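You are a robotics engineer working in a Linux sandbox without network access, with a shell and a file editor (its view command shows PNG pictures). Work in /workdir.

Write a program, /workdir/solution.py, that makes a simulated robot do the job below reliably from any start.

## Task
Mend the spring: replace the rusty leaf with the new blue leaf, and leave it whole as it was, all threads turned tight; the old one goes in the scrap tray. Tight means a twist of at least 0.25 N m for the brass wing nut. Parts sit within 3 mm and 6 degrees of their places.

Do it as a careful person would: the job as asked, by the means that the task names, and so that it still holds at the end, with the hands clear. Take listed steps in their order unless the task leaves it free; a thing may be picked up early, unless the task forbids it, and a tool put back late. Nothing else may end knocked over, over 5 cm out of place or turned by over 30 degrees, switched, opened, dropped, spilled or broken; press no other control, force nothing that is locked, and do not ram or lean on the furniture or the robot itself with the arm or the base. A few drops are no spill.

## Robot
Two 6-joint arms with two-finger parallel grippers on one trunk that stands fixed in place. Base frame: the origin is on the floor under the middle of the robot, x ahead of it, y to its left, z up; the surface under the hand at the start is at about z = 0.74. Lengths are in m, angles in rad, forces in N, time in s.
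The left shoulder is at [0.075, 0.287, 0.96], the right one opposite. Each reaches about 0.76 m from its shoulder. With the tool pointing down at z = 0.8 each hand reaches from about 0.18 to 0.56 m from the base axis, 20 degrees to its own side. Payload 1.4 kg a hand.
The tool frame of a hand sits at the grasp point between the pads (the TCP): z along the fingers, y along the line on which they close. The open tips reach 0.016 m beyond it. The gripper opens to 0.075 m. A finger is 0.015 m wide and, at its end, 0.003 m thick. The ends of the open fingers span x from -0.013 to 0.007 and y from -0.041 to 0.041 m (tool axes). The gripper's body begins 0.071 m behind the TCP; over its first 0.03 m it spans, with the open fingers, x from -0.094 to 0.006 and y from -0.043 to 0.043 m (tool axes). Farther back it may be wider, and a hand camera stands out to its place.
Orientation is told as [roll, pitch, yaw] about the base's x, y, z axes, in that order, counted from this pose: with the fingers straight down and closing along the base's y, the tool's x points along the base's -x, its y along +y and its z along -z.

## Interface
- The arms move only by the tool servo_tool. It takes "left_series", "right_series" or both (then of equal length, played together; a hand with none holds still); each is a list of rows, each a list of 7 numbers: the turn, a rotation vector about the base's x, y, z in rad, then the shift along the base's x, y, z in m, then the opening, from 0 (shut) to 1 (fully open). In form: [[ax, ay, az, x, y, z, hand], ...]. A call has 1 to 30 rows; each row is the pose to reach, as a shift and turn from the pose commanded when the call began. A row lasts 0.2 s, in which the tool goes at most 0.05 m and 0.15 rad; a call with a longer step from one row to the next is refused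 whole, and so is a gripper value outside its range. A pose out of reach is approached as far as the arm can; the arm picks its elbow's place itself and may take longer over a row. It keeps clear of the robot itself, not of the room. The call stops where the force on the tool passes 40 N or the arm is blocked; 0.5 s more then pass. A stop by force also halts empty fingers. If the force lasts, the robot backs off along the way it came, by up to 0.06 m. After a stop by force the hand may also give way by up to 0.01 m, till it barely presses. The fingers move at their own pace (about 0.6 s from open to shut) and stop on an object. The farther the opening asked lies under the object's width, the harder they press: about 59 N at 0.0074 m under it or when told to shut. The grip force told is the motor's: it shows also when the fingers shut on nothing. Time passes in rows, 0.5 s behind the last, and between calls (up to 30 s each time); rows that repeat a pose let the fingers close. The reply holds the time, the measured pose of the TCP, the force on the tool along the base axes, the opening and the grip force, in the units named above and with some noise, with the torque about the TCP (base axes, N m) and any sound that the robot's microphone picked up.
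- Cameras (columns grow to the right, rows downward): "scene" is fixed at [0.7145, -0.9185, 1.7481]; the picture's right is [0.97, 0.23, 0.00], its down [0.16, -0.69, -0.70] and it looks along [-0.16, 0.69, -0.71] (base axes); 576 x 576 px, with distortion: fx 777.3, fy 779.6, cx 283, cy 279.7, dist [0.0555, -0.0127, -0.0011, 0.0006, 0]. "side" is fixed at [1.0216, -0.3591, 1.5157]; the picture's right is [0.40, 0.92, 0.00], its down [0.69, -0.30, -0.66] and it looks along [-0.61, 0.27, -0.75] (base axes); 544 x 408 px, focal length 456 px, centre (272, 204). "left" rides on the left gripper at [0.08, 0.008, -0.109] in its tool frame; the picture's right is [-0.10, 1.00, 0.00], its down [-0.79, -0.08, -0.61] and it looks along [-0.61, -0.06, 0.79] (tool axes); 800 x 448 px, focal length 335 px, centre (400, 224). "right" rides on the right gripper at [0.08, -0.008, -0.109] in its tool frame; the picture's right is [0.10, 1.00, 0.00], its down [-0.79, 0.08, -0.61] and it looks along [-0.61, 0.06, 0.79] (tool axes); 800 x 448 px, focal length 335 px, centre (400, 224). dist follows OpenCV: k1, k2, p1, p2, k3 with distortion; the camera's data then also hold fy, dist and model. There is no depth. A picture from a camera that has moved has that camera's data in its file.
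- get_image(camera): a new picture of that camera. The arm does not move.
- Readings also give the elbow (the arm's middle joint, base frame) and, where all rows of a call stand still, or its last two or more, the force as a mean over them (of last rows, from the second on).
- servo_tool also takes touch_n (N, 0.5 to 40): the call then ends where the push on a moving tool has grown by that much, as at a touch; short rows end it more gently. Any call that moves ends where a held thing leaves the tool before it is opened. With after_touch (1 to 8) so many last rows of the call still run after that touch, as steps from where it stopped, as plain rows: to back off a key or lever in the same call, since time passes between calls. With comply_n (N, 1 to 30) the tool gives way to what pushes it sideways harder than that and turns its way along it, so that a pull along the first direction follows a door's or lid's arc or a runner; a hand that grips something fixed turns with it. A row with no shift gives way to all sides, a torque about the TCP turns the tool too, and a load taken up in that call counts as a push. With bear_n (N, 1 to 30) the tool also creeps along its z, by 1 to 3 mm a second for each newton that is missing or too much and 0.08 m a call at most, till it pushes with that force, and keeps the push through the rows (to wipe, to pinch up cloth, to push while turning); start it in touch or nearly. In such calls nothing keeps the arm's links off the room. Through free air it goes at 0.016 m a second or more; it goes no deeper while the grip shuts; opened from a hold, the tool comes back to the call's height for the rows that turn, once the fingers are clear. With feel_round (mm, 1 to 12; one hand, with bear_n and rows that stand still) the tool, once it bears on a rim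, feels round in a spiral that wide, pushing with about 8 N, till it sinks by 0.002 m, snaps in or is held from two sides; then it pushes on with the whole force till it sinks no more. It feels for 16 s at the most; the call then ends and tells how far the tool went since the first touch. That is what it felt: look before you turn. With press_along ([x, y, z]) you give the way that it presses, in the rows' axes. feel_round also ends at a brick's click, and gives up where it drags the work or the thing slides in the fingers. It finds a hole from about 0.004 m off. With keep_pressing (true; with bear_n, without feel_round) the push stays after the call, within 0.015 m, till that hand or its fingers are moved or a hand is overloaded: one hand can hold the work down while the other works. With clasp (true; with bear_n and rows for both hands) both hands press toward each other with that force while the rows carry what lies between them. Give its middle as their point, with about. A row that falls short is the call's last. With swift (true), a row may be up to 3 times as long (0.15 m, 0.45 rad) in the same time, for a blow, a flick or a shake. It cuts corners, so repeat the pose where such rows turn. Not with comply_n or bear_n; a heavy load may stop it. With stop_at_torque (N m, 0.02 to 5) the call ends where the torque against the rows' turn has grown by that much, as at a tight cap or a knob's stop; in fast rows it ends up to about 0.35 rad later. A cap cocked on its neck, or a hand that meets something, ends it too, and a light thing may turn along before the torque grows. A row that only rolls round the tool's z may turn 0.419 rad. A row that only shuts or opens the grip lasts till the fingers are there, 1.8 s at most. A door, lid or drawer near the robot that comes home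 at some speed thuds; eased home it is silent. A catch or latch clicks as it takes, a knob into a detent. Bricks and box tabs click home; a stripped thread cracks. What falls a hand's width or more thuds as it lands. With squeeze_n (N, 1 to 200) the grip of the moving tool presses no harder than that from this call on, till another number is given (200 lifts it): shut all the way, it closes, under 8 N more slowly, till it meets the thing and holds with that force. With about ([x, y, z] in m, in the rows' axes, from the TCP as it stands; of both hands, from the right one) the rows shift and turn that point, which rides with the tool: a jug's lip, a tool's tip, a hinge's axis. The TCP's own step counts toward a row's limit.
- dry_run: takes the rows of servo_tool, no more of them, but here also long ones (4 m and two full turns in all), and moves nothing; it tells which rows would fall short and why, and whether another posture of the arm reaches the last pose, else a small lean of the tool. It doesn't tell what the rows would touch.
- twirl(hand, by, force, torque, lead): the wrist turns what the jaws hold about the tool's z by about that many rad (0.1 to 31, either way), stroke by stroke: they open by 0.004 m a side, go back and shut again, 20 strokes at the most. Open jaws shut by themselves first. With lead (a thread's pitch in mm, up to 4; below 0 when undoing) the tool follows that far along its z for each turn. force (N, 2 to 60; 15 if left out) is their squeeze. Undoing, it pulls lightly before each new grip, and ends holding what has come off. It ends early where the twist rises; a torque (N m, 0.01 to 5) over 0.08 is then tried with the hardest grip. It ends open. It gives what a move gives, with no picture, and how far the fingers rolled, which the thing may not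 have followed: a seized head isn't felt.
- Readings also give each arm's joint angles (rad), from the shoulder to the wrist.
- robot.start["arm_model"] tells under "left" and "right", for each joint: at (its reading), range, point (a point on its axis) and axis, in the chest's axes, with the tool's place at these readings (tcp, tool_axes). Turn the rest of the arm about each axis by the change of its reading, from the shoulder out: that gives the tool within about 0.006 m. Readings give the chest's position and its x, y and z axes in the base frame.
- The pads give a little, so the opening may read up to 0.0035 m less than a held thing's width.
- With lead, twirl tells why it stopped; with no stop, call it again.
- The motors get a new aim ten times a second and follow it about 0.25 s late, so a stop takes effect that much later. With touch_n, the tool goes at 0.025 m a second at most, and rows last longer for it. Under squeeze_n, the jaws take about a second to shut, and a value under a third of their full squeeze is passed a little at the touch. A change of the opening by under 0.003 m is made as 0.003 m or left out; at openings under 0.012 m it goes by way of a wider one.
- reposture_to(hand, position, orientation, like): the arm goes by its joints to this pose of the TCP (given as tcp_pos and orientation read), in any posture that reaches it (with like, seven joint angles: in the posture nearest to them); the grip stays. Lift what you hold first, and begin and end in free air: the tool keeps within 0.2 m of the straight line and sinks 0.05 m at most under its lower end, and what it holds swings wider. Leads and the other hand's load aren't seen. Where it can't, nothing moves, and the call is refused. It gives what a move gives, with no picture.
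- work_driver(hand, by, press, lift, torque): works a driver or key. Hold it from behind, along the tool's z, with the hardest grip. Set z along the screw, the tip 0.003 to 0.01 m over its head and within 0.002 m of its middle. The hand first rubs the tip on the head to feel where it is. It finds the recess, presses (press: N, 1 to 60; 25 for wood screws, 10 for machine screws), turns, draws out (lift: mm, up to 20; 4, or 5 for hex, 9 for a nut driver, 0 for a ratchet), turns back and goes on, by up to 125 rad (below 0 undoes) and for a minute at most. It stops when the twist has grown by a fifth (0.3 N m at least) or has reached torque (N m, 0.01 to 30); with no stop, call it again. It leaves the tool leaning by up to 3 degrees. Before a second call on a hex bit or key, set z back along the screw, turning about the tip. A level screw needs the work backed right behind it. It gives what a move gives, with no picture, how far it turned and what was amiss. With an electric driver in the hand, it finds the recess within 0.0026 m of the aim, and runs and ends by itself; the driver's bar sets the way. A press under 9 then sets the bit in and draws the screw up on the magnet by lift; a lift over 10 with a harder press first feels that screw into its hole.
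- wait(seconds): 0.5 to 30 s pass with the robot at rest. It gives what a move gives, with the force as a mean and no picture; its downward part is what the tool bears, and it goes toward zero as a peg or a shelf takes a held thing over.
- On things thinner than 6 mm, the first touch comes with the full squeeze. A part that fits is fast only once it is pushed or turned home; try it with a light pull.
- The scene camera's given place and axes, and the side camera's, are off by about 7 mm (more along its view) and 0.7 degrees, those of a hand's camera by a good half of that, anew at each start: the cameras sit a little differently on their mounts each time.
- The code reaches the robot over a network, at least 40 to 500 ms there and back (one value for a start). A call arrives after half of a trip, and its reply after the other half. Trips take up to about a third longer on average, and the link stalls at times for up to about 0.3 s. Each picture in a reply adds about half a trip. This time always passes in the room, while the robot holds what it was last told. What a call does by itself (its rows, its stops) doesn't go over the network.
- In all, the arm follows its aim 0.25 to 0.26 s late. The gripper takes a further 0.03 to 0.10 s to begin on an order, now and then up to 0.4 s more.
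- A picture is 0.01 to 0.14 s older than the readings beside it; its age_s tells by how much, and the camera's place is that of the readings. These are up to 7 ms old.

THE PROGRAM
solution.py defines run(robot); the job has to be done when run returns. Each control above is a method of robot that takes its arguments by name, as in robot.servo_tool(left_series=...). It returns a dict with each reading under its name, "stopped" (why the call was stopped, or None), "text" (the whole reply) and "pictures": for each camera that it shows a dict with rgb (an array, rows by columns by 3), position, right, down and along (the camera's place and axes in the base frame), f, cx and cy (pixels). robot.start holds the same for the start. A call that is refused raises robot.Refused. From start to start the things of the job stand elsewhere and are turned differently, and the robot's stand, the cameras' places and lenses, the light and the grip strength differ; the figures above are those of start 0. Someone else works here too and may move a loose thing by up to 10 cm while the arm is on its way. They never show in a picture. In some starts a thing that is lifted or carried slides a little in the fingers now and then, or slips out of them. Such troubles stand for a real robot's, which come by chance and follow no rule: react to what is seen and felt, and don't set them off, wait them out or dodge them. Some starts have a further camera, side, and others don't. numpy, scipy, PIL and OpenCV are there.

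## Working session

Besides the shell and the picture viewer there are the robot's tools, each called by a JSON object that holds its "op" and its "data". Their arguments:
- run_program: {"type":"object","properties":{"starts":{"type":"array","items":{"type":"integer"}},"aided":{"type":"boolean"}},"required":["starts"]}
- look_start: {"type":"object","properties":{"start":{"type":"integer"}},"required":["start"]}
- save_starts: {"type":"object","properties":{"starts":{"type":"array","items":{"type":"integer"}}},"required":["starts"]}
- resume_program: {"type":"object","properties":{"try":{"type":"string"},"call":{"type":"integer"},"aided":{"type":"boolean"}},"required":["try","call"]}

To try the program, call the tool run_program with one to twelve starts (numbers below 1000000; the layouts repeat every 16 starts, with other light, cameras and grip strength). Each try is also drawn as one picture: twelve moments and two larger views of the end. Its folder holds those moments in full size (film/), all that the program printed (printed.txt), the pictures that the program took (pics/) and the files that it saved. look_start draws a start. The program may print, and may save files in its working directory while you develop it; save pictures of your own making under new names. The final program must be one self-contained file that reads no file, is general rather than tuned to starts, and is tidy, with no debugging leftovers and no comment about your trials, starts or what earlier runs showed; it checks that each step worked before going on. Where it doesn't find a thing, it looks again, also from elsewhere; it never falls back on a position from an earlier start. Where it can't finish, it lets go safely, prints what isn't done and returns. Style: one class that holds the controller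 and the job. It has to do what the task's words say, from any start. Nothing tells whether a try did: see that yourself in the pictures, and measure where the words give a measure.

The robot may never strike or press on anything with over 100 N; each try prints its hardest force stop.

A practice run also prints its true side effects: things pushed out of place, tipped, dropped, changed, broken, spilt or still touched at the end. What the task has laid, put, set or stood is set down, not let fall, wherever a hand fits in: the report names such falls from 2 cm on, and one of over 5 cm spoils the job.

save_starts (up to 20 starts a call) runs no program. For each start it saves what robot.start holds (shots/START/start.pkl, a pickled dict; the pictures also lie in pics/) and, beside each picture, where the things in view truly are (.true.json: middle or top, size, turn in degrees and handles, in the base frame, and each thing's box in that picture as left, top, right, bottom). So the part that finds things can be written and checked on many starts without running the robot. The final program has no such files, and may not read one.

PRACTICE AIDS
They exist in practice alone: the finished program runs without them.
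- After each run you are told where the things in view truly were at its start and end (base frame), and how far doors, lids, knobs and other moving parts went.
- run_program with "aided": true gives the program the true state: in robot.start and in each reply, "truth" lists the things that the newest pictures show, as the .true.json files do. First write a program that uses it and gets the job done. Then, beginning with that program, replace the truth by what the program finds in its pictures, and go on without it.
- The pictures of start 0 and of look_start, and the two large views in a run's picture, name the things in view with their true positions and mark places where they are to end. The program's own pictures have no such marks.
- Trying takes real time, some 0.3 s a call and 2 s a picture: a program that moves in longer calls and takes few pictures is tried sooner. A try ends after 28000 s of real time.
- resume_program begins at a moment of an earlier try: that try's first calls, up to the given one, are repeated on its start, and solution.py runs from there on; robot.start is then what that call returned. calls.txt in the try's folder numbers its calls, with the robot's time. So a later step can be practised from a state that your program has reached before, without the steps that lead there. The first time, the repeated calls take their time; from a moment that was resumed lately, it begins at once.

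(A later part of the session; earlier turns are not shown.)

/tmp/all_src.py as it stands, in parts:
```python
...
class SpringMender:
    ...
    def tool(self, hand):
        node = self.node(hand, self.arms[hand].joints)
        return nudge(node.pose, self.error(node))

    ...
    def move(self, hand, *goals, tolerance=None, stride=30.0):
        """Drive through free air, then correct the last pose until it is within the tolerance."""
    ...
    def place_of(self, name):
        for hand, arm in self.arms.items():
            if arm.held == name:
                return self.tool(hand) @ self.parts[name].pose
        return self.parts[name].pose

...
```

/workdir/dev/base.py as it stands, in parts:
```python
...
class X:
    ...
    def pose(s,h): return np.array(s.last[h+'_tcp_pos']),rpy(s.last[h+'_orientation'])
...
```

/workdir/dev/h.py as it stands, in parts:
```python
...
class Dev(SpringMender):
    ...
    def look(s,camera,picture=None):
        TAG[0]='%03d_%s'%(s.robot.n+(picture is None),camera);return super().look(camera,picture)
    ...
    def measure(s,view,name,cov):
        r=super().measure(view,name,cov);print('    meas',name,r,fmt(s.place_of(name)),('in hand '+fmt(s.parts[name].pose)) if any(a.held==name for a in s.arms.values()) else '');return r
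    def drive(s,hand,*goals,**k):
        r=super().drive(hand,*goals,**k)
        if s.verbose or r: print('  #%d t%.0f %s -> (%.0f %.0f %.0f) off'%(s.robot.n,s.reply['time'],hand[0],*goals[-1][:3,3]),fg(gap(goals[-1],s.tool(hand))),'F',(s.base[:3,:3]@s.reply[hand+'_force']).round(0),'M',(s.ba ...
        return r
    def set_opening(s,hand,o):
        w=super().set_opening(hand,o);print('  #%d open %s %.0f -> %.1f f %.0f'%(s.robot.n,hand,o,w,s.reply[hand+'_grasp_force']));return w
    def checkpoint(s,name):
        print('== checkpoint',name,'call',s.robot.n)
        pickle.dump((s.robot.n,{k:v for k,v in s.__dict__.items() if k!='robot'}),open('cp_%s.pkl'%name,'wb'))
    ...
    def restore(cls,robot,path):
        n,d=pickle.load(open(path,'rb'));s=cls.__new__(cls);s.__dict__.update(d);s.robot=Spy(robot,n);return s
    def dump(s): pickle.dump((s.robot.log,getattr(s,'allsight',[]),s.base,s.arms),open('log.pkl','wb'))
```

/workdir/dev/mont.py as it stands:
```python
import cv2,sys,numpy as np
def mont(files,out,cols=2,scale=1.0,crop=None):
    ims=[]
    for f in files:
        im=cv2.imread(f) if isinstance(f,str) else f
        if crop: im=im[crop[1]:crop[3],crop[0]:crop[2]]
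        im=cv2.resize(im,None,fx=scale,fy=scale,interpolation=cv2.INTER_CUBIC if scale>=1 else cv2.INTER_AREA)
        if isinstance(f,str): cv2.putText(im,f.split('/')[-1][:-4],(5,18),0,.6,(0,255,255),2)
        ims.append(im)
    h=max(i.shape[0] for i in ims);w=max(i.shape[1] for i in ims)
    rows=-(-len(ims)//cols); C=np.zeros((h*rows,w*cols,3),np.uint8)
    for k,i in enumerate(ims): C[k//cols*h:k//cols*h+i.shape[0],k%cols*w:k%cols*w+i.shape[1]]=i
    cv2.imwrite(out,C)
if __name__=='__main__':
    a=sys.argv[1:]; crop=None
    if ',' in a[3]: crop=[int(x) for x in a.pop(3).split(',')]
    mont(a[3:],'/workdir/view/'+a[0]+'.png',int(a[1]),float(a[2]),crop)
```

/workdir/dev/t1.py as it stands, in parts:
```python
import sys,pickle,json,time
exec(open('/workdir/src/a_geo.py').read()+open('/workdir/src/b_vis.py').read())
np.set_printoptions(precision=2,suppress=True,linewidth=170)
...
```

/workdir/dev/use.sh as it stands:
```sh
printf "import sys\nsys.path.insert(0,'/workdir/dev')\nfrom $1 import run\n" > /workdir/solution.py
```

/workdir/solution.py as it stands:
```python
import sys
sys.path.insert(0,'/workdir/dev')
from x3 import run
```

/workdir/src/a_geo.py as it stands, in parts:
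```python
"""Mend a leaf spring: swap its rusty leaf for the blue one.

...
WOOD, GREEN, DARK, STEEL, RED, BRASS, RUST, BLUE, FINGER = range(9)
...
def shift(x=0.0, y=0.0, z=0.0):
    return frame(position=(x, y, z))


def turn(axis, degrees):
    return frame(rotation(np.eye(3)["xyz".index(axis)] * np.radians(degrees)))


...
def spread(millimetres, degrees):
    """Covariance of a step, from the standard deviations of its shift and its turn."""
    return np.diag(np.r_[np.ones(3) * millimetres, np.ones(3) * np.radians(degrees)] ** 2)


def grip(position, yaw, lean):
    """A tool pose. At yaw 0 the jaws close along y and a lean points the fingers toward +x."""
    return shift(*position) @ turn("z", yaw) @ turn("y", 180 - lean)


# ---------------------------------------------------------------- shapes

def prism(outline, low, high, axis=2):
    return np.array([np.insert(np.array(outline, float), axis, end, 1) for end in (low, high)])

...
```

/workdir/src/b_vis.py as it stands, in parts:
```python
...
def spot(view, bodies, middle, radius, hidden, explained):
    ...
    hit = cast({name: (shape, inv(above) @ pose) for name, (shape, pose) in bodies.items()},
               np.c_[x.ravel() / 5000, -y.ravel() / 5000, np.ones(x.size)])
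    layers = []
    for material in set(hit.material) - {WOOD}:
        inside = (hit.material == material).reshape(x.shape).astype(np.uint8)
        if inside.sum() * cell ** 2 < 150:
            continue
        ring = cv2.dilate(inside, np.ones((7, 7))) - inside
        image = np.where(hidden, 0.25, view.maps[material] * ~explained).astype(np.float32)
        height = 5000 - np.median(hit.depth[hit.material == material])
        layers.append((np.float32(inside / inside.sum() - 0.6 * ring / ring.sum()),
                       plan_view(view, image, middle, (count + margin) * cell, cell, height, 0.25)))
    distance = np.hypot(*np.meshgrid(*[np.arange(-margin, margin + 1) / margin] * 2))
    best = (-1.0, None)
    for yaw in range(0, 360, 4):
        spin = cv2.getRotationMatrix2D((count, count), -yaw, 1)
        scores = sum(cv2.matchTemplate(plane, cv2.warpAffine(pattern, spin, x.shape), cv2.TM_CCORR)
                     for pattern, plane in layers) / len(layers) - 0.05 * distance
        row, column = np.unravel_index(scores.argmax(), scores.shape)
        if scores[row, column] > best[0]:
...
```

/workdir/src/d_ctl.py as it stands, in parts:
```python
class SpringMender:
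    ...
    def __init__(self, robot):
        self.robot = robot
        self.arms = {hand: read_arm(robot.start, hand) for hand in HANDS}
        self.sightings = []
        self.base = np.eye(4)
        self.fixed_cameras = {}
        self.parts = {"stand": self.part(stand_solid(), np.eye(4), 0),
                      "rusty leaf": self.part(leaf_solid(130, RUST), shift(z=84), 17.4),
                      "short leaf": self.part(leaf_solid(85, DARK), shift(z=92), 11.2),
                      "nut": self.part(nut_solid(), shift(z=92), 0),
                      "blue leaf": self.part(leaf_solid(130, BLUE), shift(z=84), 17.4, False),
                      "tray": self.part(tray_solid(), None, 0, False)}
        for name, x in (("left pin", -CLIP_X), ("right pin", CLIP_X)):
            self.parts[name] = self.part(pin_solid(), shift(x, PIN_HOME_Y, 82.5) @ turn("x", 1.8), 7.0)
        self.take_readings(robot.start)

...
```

View /workdir/view/hull.png

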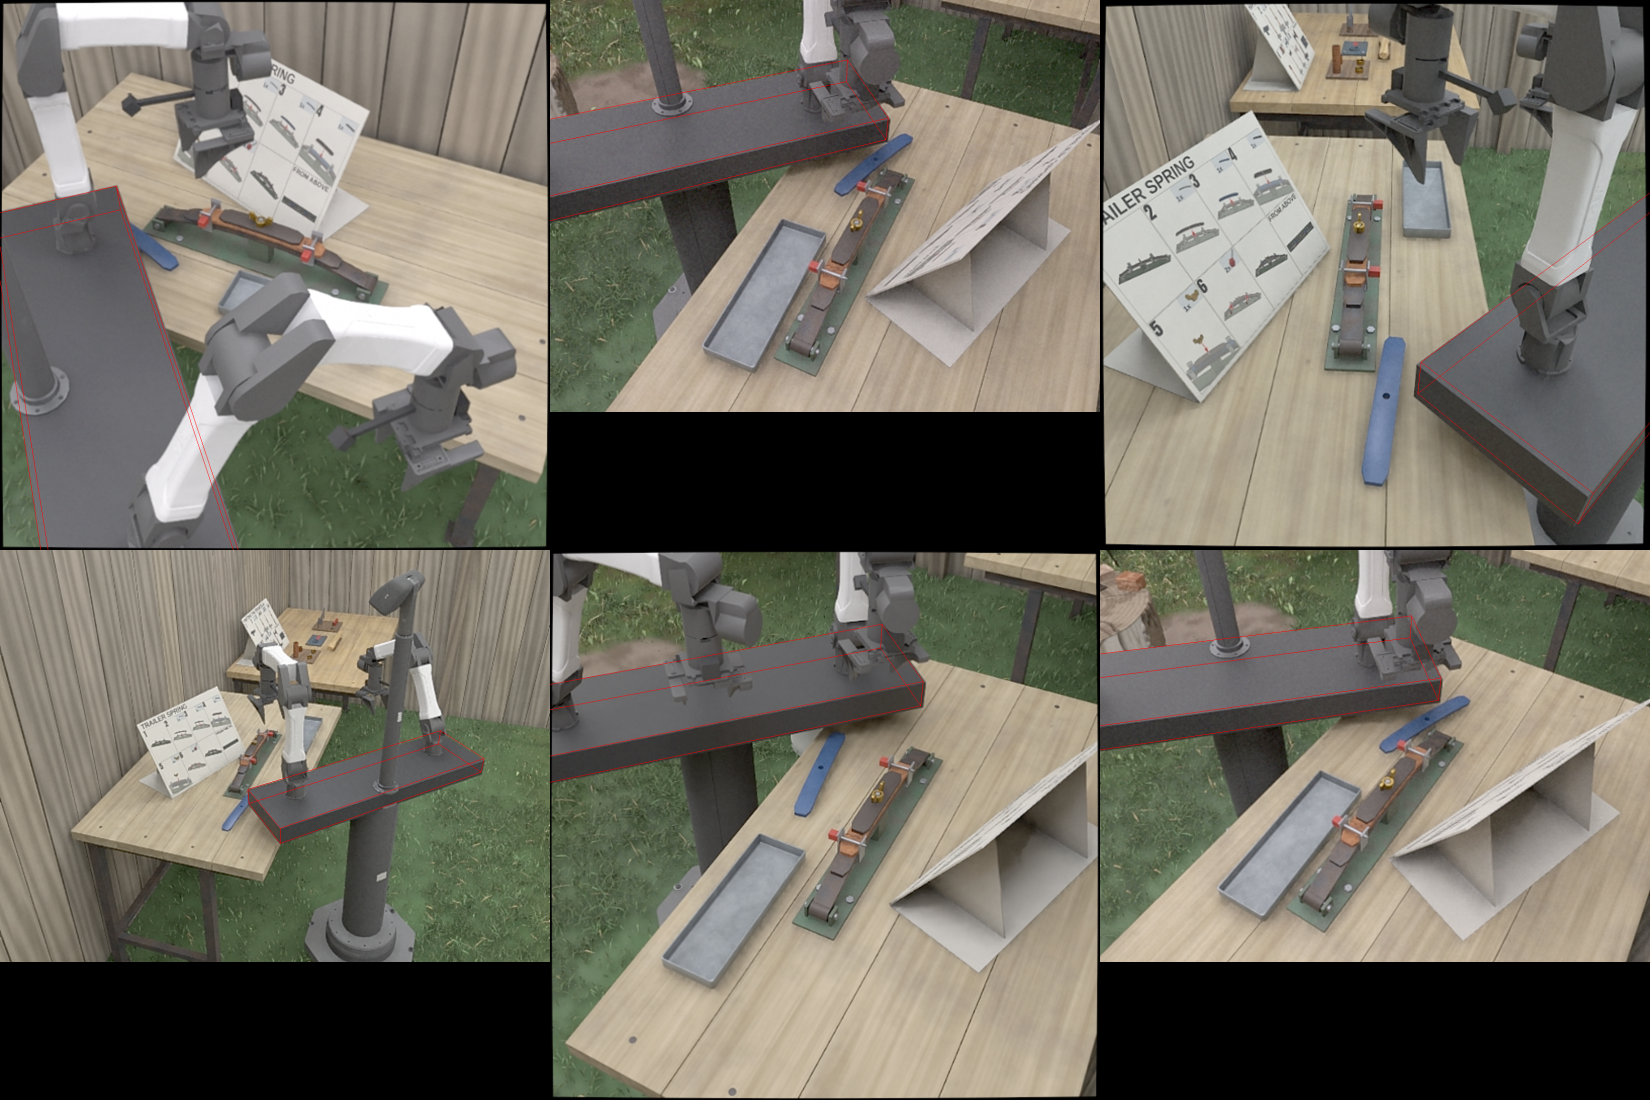

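```bash
cd /workdir; python - <<'E'
import re
p='src/b_vis.py';s=open(p).read()
s=s.replace("""        image = np.where(hidden, 0.25, view.maps[material] * ~explained).astype(np.float32)
""","""        image = np.where(hidden, 0.1, view.maps[material] * ~explained - 0.4 * view.maps[WOOD]).astype(np.float32)
""").replace("cell, height, 0.25)))","cell, height, 0.1)))")
open(p,'w').write(s)
p='src/a_geo.py';s=open(p).read()
s=s.replace('''

# ---------------------------------------------------------------- shapes
''','''

def pinch(point, yaw, lean):
    """The grip that has the lowest corner of the fingertips level with the point, and their middle over it."""
    return shift(z=4.1 * abs(np.sin(np.radians(lean)))) @ grip(point, yaw, lean) @ shift(-2.4, 0, -15.6)


# ---------------------------------------------------------------- shapes
''')
open(p,'w').write(s)
E
cat > dev/x4.py <<'E'
from h import *
def run(robot):
    s=Dev.restore(robot,'/workdir/runs/011_start0/cp_nut2.pkl');h='left';arm=s.arms[h];nut=s.parts['nut'];sh=s.parts['short leaf']
    def take(name,G,op):
        p=s.parts[name];arm.opening=op
        s.move(h,shift(z=25)@p.pose@G,tolerance=3);v=s.look(h);s.measure(v,name,spread(2,4))
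        s.move(h,p.pose@G,tolerance=1.5,stride=8);s.set_opening(h,0);p.pose=inv(s.tool(h))@p.pose;arm.held=name;p.fitted=False
    def put(name,goal,op):
        p=s.parts[name]
        s.move(h,shift(z=150-goal[2,3])@goal@inv(p.pose),shift(z=20)@goal@inv(p.pose));v=s.look(h);s.measure(v,name,spread(2,4))
        s.drive(h,shift(z=-2)@goal@inv(p.pose),stride=5);v=s.look(h);s.measure(v,name,spread(1,2))
        s.set_opening(h,op);p.pose=s.place_of(name);arm.held=None
        s.move(h,shift(z=40)@s.tool(h));v=s.look(h);s.measure(v,name,spread(3,4));s.move(h,shift(z=110)@s.tool(h))
    try:
        arm.held=None;nut.pose=shift(z=101)@turn('z',30);s.set_opening(h,62);v=s.look(h);s.measure(v,'nut',spread((1,1,2),(3,3,50)))
        take('nut',pinch((0,0,2.5),0,15),62)
        s.move(h,shift(z=15)@s.tool(h),shift(z=40)@s.tool(h),stride=6);v=s.look(h);s.measure(v,'nut',spread(2,5))
        s.checkpoint('a')
        put('nut',shift(20,-100,0)@turn('z',60),62)
        s.checkpoint('b')
        G=pinch((0,0,-6),0,15);s.move(h,shift(z=60)@sh.pose@G)
        take('short leaf',G,52);print(s.robot.wait(seconds=.5)['text'])
        s.move(h,shift(z=25)@s.tool(h),shift(z=40)@s.tool(h),stride=6,tolerance=2);v=s.look(h);s.measure(v,'short leaf',spread(2,4));s.measure(v,'rusty leaf',spread(2,3))
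        s.checkpoint('c')
        goal=lambda z:shift(z=z)@inv(sh.pose)
        s.move(h,goal(118),tolerance=.8,stride=6);v=s.look(h);s.measure(v,'short leaf',spread(1,2));s.move(h,goal(118),tolerance=.8,stride=6)
        s.checkpoint('d')
        for z in(112,106,98,90):
            s.drive(h,goal(z),stride=2);v=s.look(h);s.measure(v,'short leaf',spread(1,2))
        s.checkpoint('e')
    finally: s.dump()
E
sh dev/use.sh x4; cd dev; python t2.py 0 16
```

```text
0 0.81 0.0 0.83 0.0 | scene 588 0.83 0.79 b(0.95 0.79:11 -1) t(0.96 0.55:-6 1) | side 600 0.81 0.79 b(0.96 0.88:0 0) t(0.96 0.77:-6 -7) | left 603 0.79 0.85 b(0.93 0.92:-0 -0) t(0.92 0.87:22 1) | right 808 0.87 0.89 b(0.75 0.88:-0 -1) t(0.69 0.76:-455 477)
1 0.78 0.0 0.74 0.0 | scene 660 0.82 0.79 b(0.98 0.90:-1 0) t(0.91 0.50:-7 -12) | side 439 0.65 0.54 b(0.78 0.63:0 -1) t(0.95 0.72:-0 5) | left 742 0.83 0.83 b(0.99 0.95:4 -1) t(0.96 0.79:26 2) | right 806 0.85 0.79 b(0.79 0.85:-1 -0) t(0.92 0.64:12 13)
2 0.82 0.0 0.81 0.0 | scene 335 0.75 0.75 b(0.97 0.90:0 -3) t(0.93 0.67:-16 5) | side 571 0.82 0.76 b(0.98 0.96:2 1) t(0.95 0.75:-14 -2) | left 770 0.81 0.82 b(0.92 0.85:1 -1) t(0.96 0.78:26 -1) | right 749 0.81 0.86 b(0.74 0.85:-1 0) t(0.92 0.73:3 2)
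3 0.83 0.0 0.74 0.1 | scene 716 0.81 0.72 b(0.99 0.96:-1 -1) t(0.95 0.64:16 -3) | side 206 0.72 0.80 b(0.87 0.68:-32 3) t(0.76 0.52:10 -0) | left 832 0.86 0.79 t(0.94 0.83:11 2) | right 305 0.85 0.77
4 0.83 0.0 0.81 0.1 | scene 678 0.82 0.78 b(0.95 0.87:0 1) t(0.96 0.76:-6 4) | side 658 0.82 0.78 b(0.97 0.95:1 0) t(0.95 0.63:-4 -9) | left 674 0.82 0.83 b(0.89 0.96:1 1) t(0.94 0.80:27 1) | right 797 0.87 0.86 b(0.79 0.91:-1 2) t(0.92 0.65:7 3)
5 0.82 0.0 0.79 0.0 | scene 467 0.79 0.72 b(0.88 0.79:2 -0) t(0.94 0.81:-7 1) | side 583 0.82 0.75 b(0.80 0.73:1 -0) t(0.94 0.67:-5 -0) | left 805 0.83 0.91 b(0.75 0.87:-1 1) t(0.94 0.79:11 1) | right 860 0.87 0.86 b(0.93 0.68:-17 -123) t(0.94 0.75:1 10)
6 0.83 0.0 0.79 0.0 | scene 763 0.85 0.83 b(0.95 0.88:-1 -1) t(0.92 0.79:-4 5) | side 336 0.77 0.82 b(0.98 0.86:5 -3) t(0.95 0.71:-14 2) | left 593 0.82 0.81 b(0.88 0.96:-1 -1) t(0.93 0.81:30 -0) | right 784 0.84 0.89 b(0.74 0.91:-1 -0) t(0.92 0.74:5 -1)
7 0.82 0.0 0.79 0.0 | scene 537 0.81 0.76 b(0.97 0.95:1 -2) t(0.93 0.84:-0 4) | side 434 0.80 0.74 b(0.93 0.55:2 2) | left 878 0.81 0.71 b(0.91 0.87:-0 0) t(0.92 0.53:33 -12) | right 748 0.86 0.83 b(0.82 0.90:0 -1) t(0.93 0.67:13 12)
8 0.83 0.3 0.85 0.0 | scene 568 0.81 0.73 b(0.98 0.96:2 0) t(0.97 0.72:-5 3) | side 406 0.80 0.80 b(0.98 0.95:3 0) t(0.95 0.65:-11 4) | left 898 0.83 0.84 b(0.98 0.85:2 -3) t(0.95 0.78:29 -4) | right 892 0.88 0.90 b(0.90 0.73:1 2) t(0.91 0.66:11 9)
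9 0.78 0.1 0.81 0.0 | scene 812 0.84 0.76 b(0.97 0.88:2 -1) t(0.98 0.88:-4 2) | side 309 0.77 0.81 b(0.97 0.99:3 -1) t(0.97 0.82:-8 -0) | left 860 0.82 0.62 b(0.78 0.58:2 -2) t(0.94 0.58:24 -9) | right 801 0.81 0.85 b(0.72 0.81:7 2) t(0.91 0.61:7 4)
10 0.84 0.2 0.74 0.1 | scene 739 0.82 0.73 t(0.98 0.81:-2 5) | side 655 0.82 0.79 b(0.94 0.64:-1 0) t(0.88 0.43:9 1) | left 952 0.82 0.82 b(0.71 0.49:1 -3) t(0.80 0.53:-319 482) | right 809 0.85 0.82 b(0.75 0.81:-0 -1) t(0.92 0.64:4 0)
11 0.77 0.0 0.79 0.2 | scene 545 0.82 0.79 b(0.76 0.48:3 -3) | side 662 0.82 0.79 b(0.98 0.87:2 1) t(0.95 0.60:-4 -7) | left 785 0.83 0.81 t(0.96 0.70:10 1) | right 209 0.74 0.46
12 0.80 0.1 0.70 0.1 | scene 709 0.80 0.79 b(0.70 0.51:0 -0) t(0.93 0.59:-1 8) | side 336 0.68 0.71 b(0.64 0.50:18 -1) t(0.96 0.71:-3 1) | left 742 0.84 0.82 b(0.92 0.79:0 1) t(0.96 0.84:25 2) | right 767 0.87 0.92 b(0.76 0.96:-0 1) t(0.92 0.62:5 4)
13 0.80 0.1 0.81 0.0 | scene 623 0.81 0.78 b(0.99 0.96:3 0) t(0.94 0.71:-19 1) | side 255 0.69 0.76 b(0.97 0.99:10 -1) t(0.97 0.86:3 -1) | left 894 0.82 0.79 b(0.74 0.87:3 -4) t(0.91 0.58:15 -12) | right 792 0.79 0.86 b(0.75 0.87:-2 -0) t(0.70 0.47:-400 299)
14 0.76 0.0 0.83 0.0 | scene 587 0.86 0.78 b(0.95 0.83:27 -10) t(0.93 0.47:-5 3) | side 326 0.79 0.82 b(0.96 0.94:16 -6) t(0.95 0.73:-9 3) | left 936 0.84 0.74 b(0.77 0.74:6 -4) t(0.93 0.58:23 -13) | right 879 0.88 0.87 b(0.75 0.63:-1 6) t(0.92 0.69:11 9)
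15 0.80 0.0 0.78 0.1 | scene 687 0.83 0.78 b(1.00 0.89:1 -1) t(0.96 0.72:-4 4) | side 312 0.75 0.84 b(0.98 0.98:2 -1) t(0.97 0.82:-2 -0) | left 916 0.85 0.82 b(0.79 0.89:1 -1) t(0.93 0.45:7 -14) | right 695 0.82 0.75 b(0.79 0.73:-1 -1) t(0.91 0.45:3 2)
```

{"op": "resume_program", "data": {"try": "011_start0", "call": 183, "aided": true}}

```text
start 0: the program ran to its end; ended at 476 s after 65 calls; force stops 0; side effects: sp short is still touched; picture: runs/012_start0/film.png
truly, at the start (base frame, m): long black leaf middle [0.47, 0.046, 0.804], turned -45.0 degrees; blue leaf middle [0.281, 0.096, 0.749], turned -50.0 degrees; short black leaf middle [0.47, 0.046, 0.826], turned -45.0 degrees; red clip pin middle [0.389, 0.118, 0.824], turned -45.0 degrees; red clip pin middle [0.542, -0.035, 0.824], turned -45.0 degrees; brass wing nut middle [0.47, 0.046, 0.844], turned -45.0 degrees; rusty leaf middle [0.47, 0.046, 0.815], turned -45.0 degrees; scrap top [0.566, -0.24, 0.744], turned -45.0 degrees; scrap tray middle [0.566, -0.24, 0.752], turned -45.0 degrees
truly, at the end (base frame, m): long black leaf middle [0.47, 0.046, 0.804], turned -45.0 degrees; blue leaf middle [0.281, 0.096, 0.749], turned -50.0 degrees; short black leaf middle [0.471, 0.047, 0.827], turned -45.0 degrees; red clip pin middle [0.37, -0.012, 0.747], turned -45.0 degrees; red clip pin middle [0.542, -0.035, 0.824], turned -45.0 degrees; brass wing nut middle [0.412, -0.037, 0.752], turned 15.0 degrees; rusty leaf middle [0.47, 0.046, 0.815], turned -45.0 degrees; scrap top [0.566, -0.24, 0.744], turned -45.0 degrees; leaflet middle [0.69, 0.267, 0.873], turned -39.0 degrees; scrap tray middle [0.566, -0.24, 0.752], turned -45.0 degrees
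3 -3.9 | -0.08 0.19 -0.08] F [ 6.  2. -2.] M [0.04 0.01 0.02] w 34.8 
  #234 t457 l -> (-2 0 127) off [-0.7 -0.1 -3.7 | -0.08 0.19 -0.08] F [ 2. -1. -4.] M [ 0.02 -0.09 -0.02] w 34.8 
  #235 t458 l -> (-2 0 127) off [-1.7 -1.0 -1.6 | -0.17 0.65 -0.12] F [-2.  0. -5.] M [-0.02 -0.09 -0.04] w 34.8 
  #236 t460 l -> (-2 0 127) off [0.2 -0.1 -1.2 | -0.05 0.14 0.15] F [ 5.  1. -4.] M [ 0.01 -0.04 -0.05] w 34.8 
  #237 t461 l -> (-2 0 127) off [0.3 -0.6 -1.2 | -0.05 0.14 0.15] F [ 5.  2. -3.] M [ 0.01  0.01 -0.03] w 34.8 
  #238 t463 l -> (-2 0 127) off [-0.8 0.5 -1.2 | -0.16 0.19 0.23] F [ 3.  1. -4.] M [-0.01 -0.09  0.01] w 34.8 
  #239 t465 l -> (-2 0 127) off [-0.3 -0.2 -1.0 | 0.04 0.19 -0.11] F [ 4.  1. -4.] M [ 0.03 -0.06  0.02] w 34.8 
  #240 t466 l -> (-2 0 127) off [0.1 0.1 -0.7 | 0.13 -0.22 -0.12] F [ 5.  2. -4.] M [ 0.02 -0.01  0.01] w 34.8 
== checkpoint d call 240
  #241 t468 l -> (-2 0 121) off [-0.7 -0.3 1.6 | 0.02 -0.11 -0.16] F [ 2.  1. -2.] M [-0.01 -0.04 -0.04] w 34.8 
    fit 242_left stand n 41 score 0.82 agree 0.78 [0.3 -1.4 0.3 | 0.69 -0.02 -0.30] 0.2s
    fit 242_left short leaf n 216 score 0.94 agree 0.94 [0.0 0.0 0.1 | 0.07 0.02 0.03] 0.2s
    meas short leaf True (-0.6 -0.1 113.2 | 0.2 -0.1 -0.1) in hand (0.9 -0.0 9.5 | -178.1 -15.4 -180.0)
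  #243 t470 l -> (-2 0 115) off [-1.3 0.8 0.8 | -0.02 -0.27 0.07] F [-6. -2. -3.] M [ 0.06 -0.06  0.06] w 34.8 
    fit 244_left stand n 172 score 0.78 agree 0.74 [1.1 0.9 -2.4 | -0.10 -0.93 -0.72] 0.2s
    fit 244_left short leaf n 214 score 0.96 agree 0.90 [0.0 0.1 0.5 | 0.33 -0.46 0.16] 0.2s
    meas short leaf True (-1.8 -0.3 108.4 | 0.5 -0.0 0.7) in hand (0.7 0.1 9.0 | -177.7 -14.9 179.9)
  #245 t473 l -> (-2 0 107) off [-1.9 -0.7 1.2 | 0.08 -0.16 0.27] F [-3. -1. -4.] M [ 0.02 -0.05  0.02] w 34.8 
    fit 246_left stand n 113 score 0.81 agree 0.85 [1.3 -1.2 -0.1 | 0.37 0.46 0.57] 0.2s
    fit 246_left short leaf n 215 score 0.95 agree 0.93 [-0.1 -0.1 -0.5 | -0.46 0.49 -0.14] 0.1s
    meas short leaf True (-2.6 0.1 98.0 | -0.4 -0.0 -0.3) in hand (0.9 0.0 9.5 | -178.2 -15.4 -180.0)
  #247 t476 l -> (-2 0 99) off [-1.8 -0.7 4.7 | -0.22 -0.06 0.00] F [-2. -0. -0.] M [ 0.    0.07 -0.06] w 34.8 
    fit 248_left stand n 139 score 0.79 agree 0.88 [1.0 -1.5 -0.5 | 0.32 0.15 0.18] 0.2s
    fit 248_left short leaf n 216 score 0.94 agree 0.90 [0.0 -0.0 0.0 | 0.26 0.04 -0.01] 0.2s
    meas short leaf True (-1.8 0.5 94.4 | 0.0 -0.1 -0.1) in hand (0.8 0.0 9.5 | -178.0 -15.5 -180.0)
== checkpoint e call 248
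```

```bash
cd /workdir; head -c 9000 runs/012_start0/printed.txt | cut -c1-190; ls runs/012_start0; python dev/mont.py m 3 0.36 runs/012_start0/ov_*.jpg
```

```text
  #184 open left 62 -> 62.1 f 0
    fit 185_left stand n 1371 score 0.90 agree 0.79 [0.1 0.4 -0.9 | -0.01 0.05 0.00] 0.7s
    fit 185_left nut n 163 score 0.85 agree 0.51 [0.3 0.1 0.3 | -2.83 -6.13 63.00] 0.1s
    meas nut True (0.3 0.2 101.3 | -5.4 -3.6 93.2) 
  #186 t383 l -> (-1 -3 145) off [-2.9 -1.2 -1.5 | -0.08 0.65 -0.19] F [5. 1. 1.] M [-0.06  0.06  0.02] w 62.1 
  #187 t384 l -> (-1 -3 145) off [-2.1 0.1 -0.9 | 0.05 0.39 -0.18] F [-0.  1. -2.] M [-0.01  0.   -0.02] w 62.1 
    fit 188_left stand n 1475 score 0.87 agree 0.75 [0.7 -0.2 1.6 | 0.14 -0.36 -0.20] 0.7s
    fit 188_left nut n 165 score 0.93 agree 0.88 [0.4 0.2 -0.7 | 5.25 2.69 7.00] 0.1s
    meas nut True (0.1 0.6 100.6 | -0.3 -0.5 100.1) 
  #189 t387 l -> (0 -1 120) off [-1.8 -0.4 -0.1 | -0.08 0.16 -0.30] F [-6. -1. -2.] M [ 0.05 -0.02 -0.04] w 62.1 
  #190 t389 l -> (0 -1 120) off [-1.2 -0.2 -0.4 | -0.09 0.27 -0.21] F [-6. -1. -0.] M [ 0.03 -0.01 -0.02] w 62.1 
  #191 open left 0 -> 19.8 f 59
  #192 t393 l -> (0 -1 159) off [-2.2 0.3 -2.8 | -0.08 0.51 0.32] F [-4. -1. -2.] M [ 0.06 -0.06 -0.03] w 19.8 
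    fit 193_left stand n 1467 score 0.88 agree 0.79 [0.0 1.7 -0.2 | 0.10 0.01 0.27] 0.6s
    fit 193_left nut n 145 score 0.97 agree 0.89 [1.7 0.7 -1.0 | -0.12 -0.51 -0.49] 0.1s
    meas nut True (-2.5 1.3 136.5 | -0.1 -1.0 99.5) in hand (1.7 -0.1 20.2 | 179.6 -14.5 -179.6)
== checkpoint a call 193
  #194 t397 l -> (18 -103 40) off [-2.7 -0.8 0.6 | 0.01 0.10 -0.47] F [0. 1. 1.] M [0.04 0.01 0.05] w 19.8 
    fit 195_left stand n 959 score 0.86 agree 0.80 [0.9 -1.0 -0.8 | -0.09 -0.44 -0.38] 0.5s
    fit 195_left nut n 138 score 0.96 agree 0.79 [-0.4 0.1 0.4 | 0.90 -0.14 0.17] 0.1s
    meas nut True (15.7 -100.2 21.4 | 1.4 0.1 60.0) in hand (1.9 -0.0 19.7 | -179.5 -14.3 -179.8)
  #196 t400 l -> (18 -103 18) off [-0.3 -0.8 2.9 | -0.08 0.13 0.02] F [ 0. -1.  4.] M [0.09 0.04 0.06] w 19.8 
    fit 197_left stand n 892 score 0.87 agree 0.79 [0.5 0.2 -0.4 | 0.05 -0.02 0.01] 0.5s
    fit 197_left nut n 131 score 0.95 agree 0.79 [-1.1 0.1 0.9 | 0.31 2.69 0.19] 0.1s
    meas nut True (18.4 -101.8 1.5 | 0.4 2.8 60.1) in hand (2.7 0.1 18.6 | -179.1 -17.0 180.0)
  #198 open left 62 -> 62.3 f 0
  #199 t404 l -> (24 -108 62) off [-3.5 -0.0 -1.6 | -0.09 0.44 -0.17] F [ 1. -1. -1.] M [-0.01 -0.03 -0.01] w 62.4 
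    fit 200_left stand n 1003 score 0.86 agree 0.85 [0.2 -0.1 2.2 | -0.23 0.11 0.21] 0.5s
    fit 200_left nut n 154 score 0.98 agree 0.82 [-0.0 9.5 -1.6 | 1.21 1.44 0.99] 0.1s
    meas nut True (18.2 -101.6 1.1 | -0.0 3.7 60.3) 
  #201 t406 l -> (21 -108 168) off [3.5 0.1 2.0 | -0.16 -0.67 -0.19] F [ 4. -1. -1.] M [-0.01  0.01  0.03] w 62.4 
== checkpoint b call 201
  #202 t409 l -> (-2 0 163) off [-0.7 -1.2 -0.5 | -0.06 -0.18 0.05] F [ 4.  0. -0.] M [ 0.01 -0.01  0.04] w 62.4 
  #203 t410 l -> (-2 0 128) off [-0.1 -1.2 2.9 | 0.05 -0.35 0.07] F [-1.  0.  2.] M [0.   0.01 0.02] w 52.4 
  #204 t412 l -> (-2 0 128) off [-0.9 0.1 0.4 | -0.06 -0.00 0.15] F [-4. -2. -0.] M [ 0.01 -0.02  0.06] w 52.4 
    fit 205_left stand n 653 score 0.88 agree 0.88 [-0.6 1.3 -0.3 | -0.39 -0.07 -0.02] 0.4s
    fit 205_left short leaf n 220 score 0.97 agree 0.95 [-0.8 0.2 0.2 | -1.10 -0.15 0.06] 0.1s
    meas short leaf True (-0.8 0.2 92.2 | -1.1 -0.2 0.1) 
  #206 t415 l -> (-2 0 103) off [2.2 1.3 0.4 | 0.39 0.04 0.03] F [-1. -1.  1.] M [0.06 0.04 0.02] w 52.4 
  #207 t416 l -> (-2 0 103) off [3.1 1.6 0.5 | 0.10 -0.24 0.07] F [ 3. -0.  1.] M [0.06 0.03 0.01] w 52.4 
  #208 t418 l -> (-2 0 103) off [1.1 0.2 -2.3 | -0.13 0.05 -0.29] F [5. 2. 1.] M [0.05 0.01 0.05] w 52.4 
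  #209 t419 l -> (-2 0 103) off [-0.4 0.0 -3.3 | -0.11 0.28 -0.18] F [5. 0. 1.] M [0.02 0.01 0.  ] w 52.4 
  #210 t421 l -> (-2 0 103) off [-0.7 -0.0 -1.9 | -0.08 0.28 0.11] F [ 4.  1. -0.] M [-0.03 -0.03  0.01] w 52.4 
  #211 t422 l -> (-2 0 103) off [-1.4 -0.4 -2.0 | -0.07 0.34 0.11] F [-1. -0. -2.] M [ 0.02 -0.06 -0.02] w 52.4 
  #212 t424 l -> (-2 0 103) off [0.3 -0.2 0.9 | 0.01 -0.24 0.04] F [ 1.  0. -2.] M [-0.03 -0.07  0.01] w 52.4 
  #213 open left 0 -> 34.8 f 59
time: 426.6
left_tcp_pos: [0.4679, 0.0332, 0.853]
left_orientation: [0.01, -0.373, -0.824]
left_force: [3.0, -1.7, 0.3]
left_mean force: [3.35, -2.2, -0.2]
left_moment: [-0.03, 0.03, 0.02]
left_grip_width: 0.0348
left_grasp_force: 58.9
left_joint angles: [0.572, 0.735, 0.0, 1.328, 0.714, 1.489, -0.234]
left_elbow: [0.226, 0.193, 1.1559]
right_tcp_pos: [0.3006, -0.3834, 0.976]
right_orientation: [0.023, 0.031, -0.018]
right_force: [-0.9, 0.0, 0.4]
right_mean force: [-0.22, 0.1, -0.13]
right_moment: [-0.02, 0.0, -0.02]
right_grip_width: 0.075
right_grasp_force: 0.1
right_joint angles: [-0.295, 0.127, 0.0, 1.714, 1.339, 1.557, -0.278]
right_elbow: [0.111, -0.3149, 1.222]
chest position: [0.0002, 0.0001, 0.96]
chest axes: [[1.0, 0.0, 0.0], [0.0, 1.0, 0.0], [0.0, 0.0, 1.0]]
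  #215 t429 l -> (-2 -1 144) off [-7.2 -2.0 -13.5 | -0.79 2.42 -0.02] F [-0.  0. -6.] M [-0.02 -0.08  0.02] w 34.8 
  #216 t431 l -> (-2 -1 144) off [-4.3 -1.4 -8.9 | -0.37 1.67 -0.01] F [ 3.  0. -5.] M [-0.03 -0.03  0.  ] w 34.8 
  #217 t432 l -> (-2 -1 144) off [-1.7 1.5 -5.4 | 0.19 0.96 0.06] F [ 1.  0. -5.] M [ 0.06 -0.07  0.02] w 34.8 
  #218 t434 l -> (-2 -1 144) off [-1.5 0.5 -4.7 | -0.04 0.68 -0.00] F [ 3.  1. -3.] M [ 0.06 -0.04  0.02] w 34.8 
  #219 t435 l -> (-2 -1 144) off [-1.3 -0.8 -4.3 | 0.08 0.68 -0.08] F [ 2.  1. -4.] M [ 0.05 -0.06 -0.04] w 34.8 
  #220 t437 l -> (-2 -1 144) off [-0.8 0.5 -3.6 | -0.09 0.34 0.11] F [ 5.  1. -4.] M [ 0.04 -0.01  0.02] w 34.8 
  #221 t438 l -> (-2 -1 144) off [-0.2 -0.7 -1.1 | -0.05 0.11 -0.10] F [ 3.  0. -4.] M [ 0.07 -0.07 -0.02] w 34.8 
    fit 222_left stand n 107 score 0.91 agree 0.96 [1.4 -0.5 1.1 | -0.10 -0.30 -0.02] 0.2s
    fit 222_left short leaf n 215 score 0.97 agree 0.97 [-0.2 -1.2 2.3 | 1.53 0.26 -0.09] 0.2s
    meas short leaf True (-2.1 -0.9 131.9 | 0.6 0.4 -0.2) in hand (0.9 0.0 9.6 | -178.3 -15.4 -179.9)
    fit 222_left rusty leaf n 0 score 0.00 agree 0.00 [0.0 0.0 0.0 | 0.00 0.00 0.00] 0.0s
    meas rusty leaf False (0.0 0.0 84.0 | 0.0 0.0 0.0) 
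== checkpoint c call 222
  #223 t440 l -> (-2 0 127) off [-2.1 -0.8 3.1 | 0.21 0.09 -0.09] F [ 2.  0. -3.] M [ 0.03 -0.01  0.01] w 34.8 
  #224 t442 l -> (-2 0 127) off [-3.0 0.2 -1.2 | -0.16 0.50 0.08] F [-2. -2. -4.] M [ 0.02 -0.02  0.03] w 34.8 
  #225 t444 l -> (-2 0 127) off [-1.1 -0.5 -0.4 | -0.05 0.33 0.06] F [-5. -1. -4.] M [ 0.06 -0.06  0.02] w 34.8 
  #226 t445 l -> (-2 0 127) off [-1.0 -0.5 -0.3 | -0.05 0.21 0.06] F [-3. -1. -3.] M [ 0.02 -0.04  0.  ] w 34.8 
  #227 t447 l -> (-2 0 127) off [-0.8 0.2 -0.4 | -0.06 0.21 0.06] F [-6. -1. -5.] M [ 0.02 -0.04  0.  ] w 34.8 
  #228 t448 l -> (-2 0 127) off [0.2 0.5 0.9 | -0.07 0.10 0.06] F [-6. -1. -5.] M [ 0.06 -0.07  0.06] w 34.8 
  #229 t450 l -> (-2 0 127) off [0.3 0.5 1.1 | 0.05 0.10 0.09] F [ 2. -0. -3.] M [-0.01  0.01  0.03] w 34.8 
  #230 t451 l -> (-2 0 127) off [0.3 -0.9 0.2 | -0.06 0.10 -0.05] F [ 2.  1. -2.] M [0.01 0.01 0.01] w 34.8 
  #231 t453 l -> (-2 0 127) off [0.0 -0.2 0.5 | -0.06 0.22 0.06] F [-0.  0. -3.] M [ 0.01 -0.03  0.  ] w 34.8 
    fit 232_left stand n 118 score 0.92 agree 0.96 [0.7 -1.6 -0.7 | 0.87 0.02 -0.00] 0.2s
    fit 232_left short leaf n 216 score 0.96 agree 0.96 [-0.0 -0.0 0.0 | 0.09 -0.01 -0.01] 0.2s
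    meas short leaf True (0.6 1.0 117.6 | -0.2 0.1 -0.1) in hand (0.9 -0.0 9.6 | -178.2 -15.4 -179.9)
  #233 t455 l -> (-2 0 127) off [-0.5 -0.3 -3.9 | -0.08 0.19 -0.08] F [ 6.  2. -2.] M [0.04 0.01 0.02] w 34.8 
  #234 t457 l -> (-2 0 127) off [-0.7 -0.1 -3.7 | -0.08 0.19 -0.08] F [ 2. -1. -4.] M [ 0.02 -0.09 -0.02] w 34.8 
  #235 t458 l -> (-2 0 127) off [-1.7 -1.0 -1.6 | -0.17 0.65 -0.12] F [-2.  0. -5.] M [-0.02 -0.09 -0.04] w 34.8 
  #236 t460 l -> (-2 0 127) off [0.2 -0.1 -1.2 | -0.05 0.14 0.15] F [ 5.  1. -4.] M [ 0.01 -0.04 -0.05] w 34.8 
  #237 t461 l -> (-2 0 127) off [0.3 -0.6 -1.2 | -0.05 0.14 0.15] F [ 5.  2. -3.] M [ 0.01  0.01 -0.03] w 34.8 
  #238 t463 l -> (-2 0 127) off [-0.8 0.5 -1.2 | -0.16 0.19 0.23] F [ 3.  1. -4.] M [-0.01 -0.09  0.01] w 34.8 
  #239 t465 l -> (-2 0 127) off [-0.3 -0.2 -1.0 | 0.04 0.19 -0.11] F [ 4.  1. -4.] M [ 0.03 -0.06  0.02] w 34.8 
  #240 t466 l -> (-2 0 127) off [0.1 0.1 -0.7 | 0.13 -0.22 -0.12] F [ 5.  2. -4.] M [ 0.02 -0.01  0.01] w 34.8 
== checkpoint d call 240
  #241 t468 l -> (-2 0 121) off [-0.7 -0.3 1.6 | 0.02 -0.11 -0.16] F [ 2.  1. -2.] M [-0.01 -0.04 -0.04] w 34.8 
    fit 242_left stand n 41 score 0.82 agree 0.78 [0.3 -1.4 0.3 | 0.69 -0.02 -0.30] 0.2s
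    fit 242_left short leaf n 216 score 0.94 agree 0.94 [0.0 0.0 0.1 | 0.07 0.02 0.03] 0.2s
    meas short leaf True (-0.6 -0.1 113.2 | 0.2 -0.1 -0.1) in hand (0.9 -0.0 9.5 | -178.1 -15.4 -180.0)
  #243 t470 l -> (-2 0 115) off [-1.3 0.8 0.8 | -0.02 -0.27 0.07] F [-6. -2. -3.] M [ 0.06 -0.06  0.06] w 34.8 
    fit 244_left stand n 172 score 0.78 agree 0.74 [1.1 0.9 -2.4 | -0.10 -0.93 -0.72] 0.2s
    fit 244_left short leaf n 214 score 0.96 agree 0.90 [0.0 0.1 0.5 | 0.33 -0.46 0.16] 0.2s
    me
calls.txt
cp_a.pkl
cp_b.pkl
cp_c.pkl
cp_d.pkl
cp_e.pkl
film
film.png
log.pkl
ov_185_left.jpg
ov_188_left.jpg
ov_193_left.jpg
ov_195_left.jpg
ov_197_left.jpg
ov_200_left.jpg
ov_205_left.jpg
ov_222_left.jpg
ov_232_left.jpg
ov_242_left.jpg
ov_244_left.jpg
ov_246_left.jpg
ov_248_left.jpg
pics
printed.txt
solution.py
```

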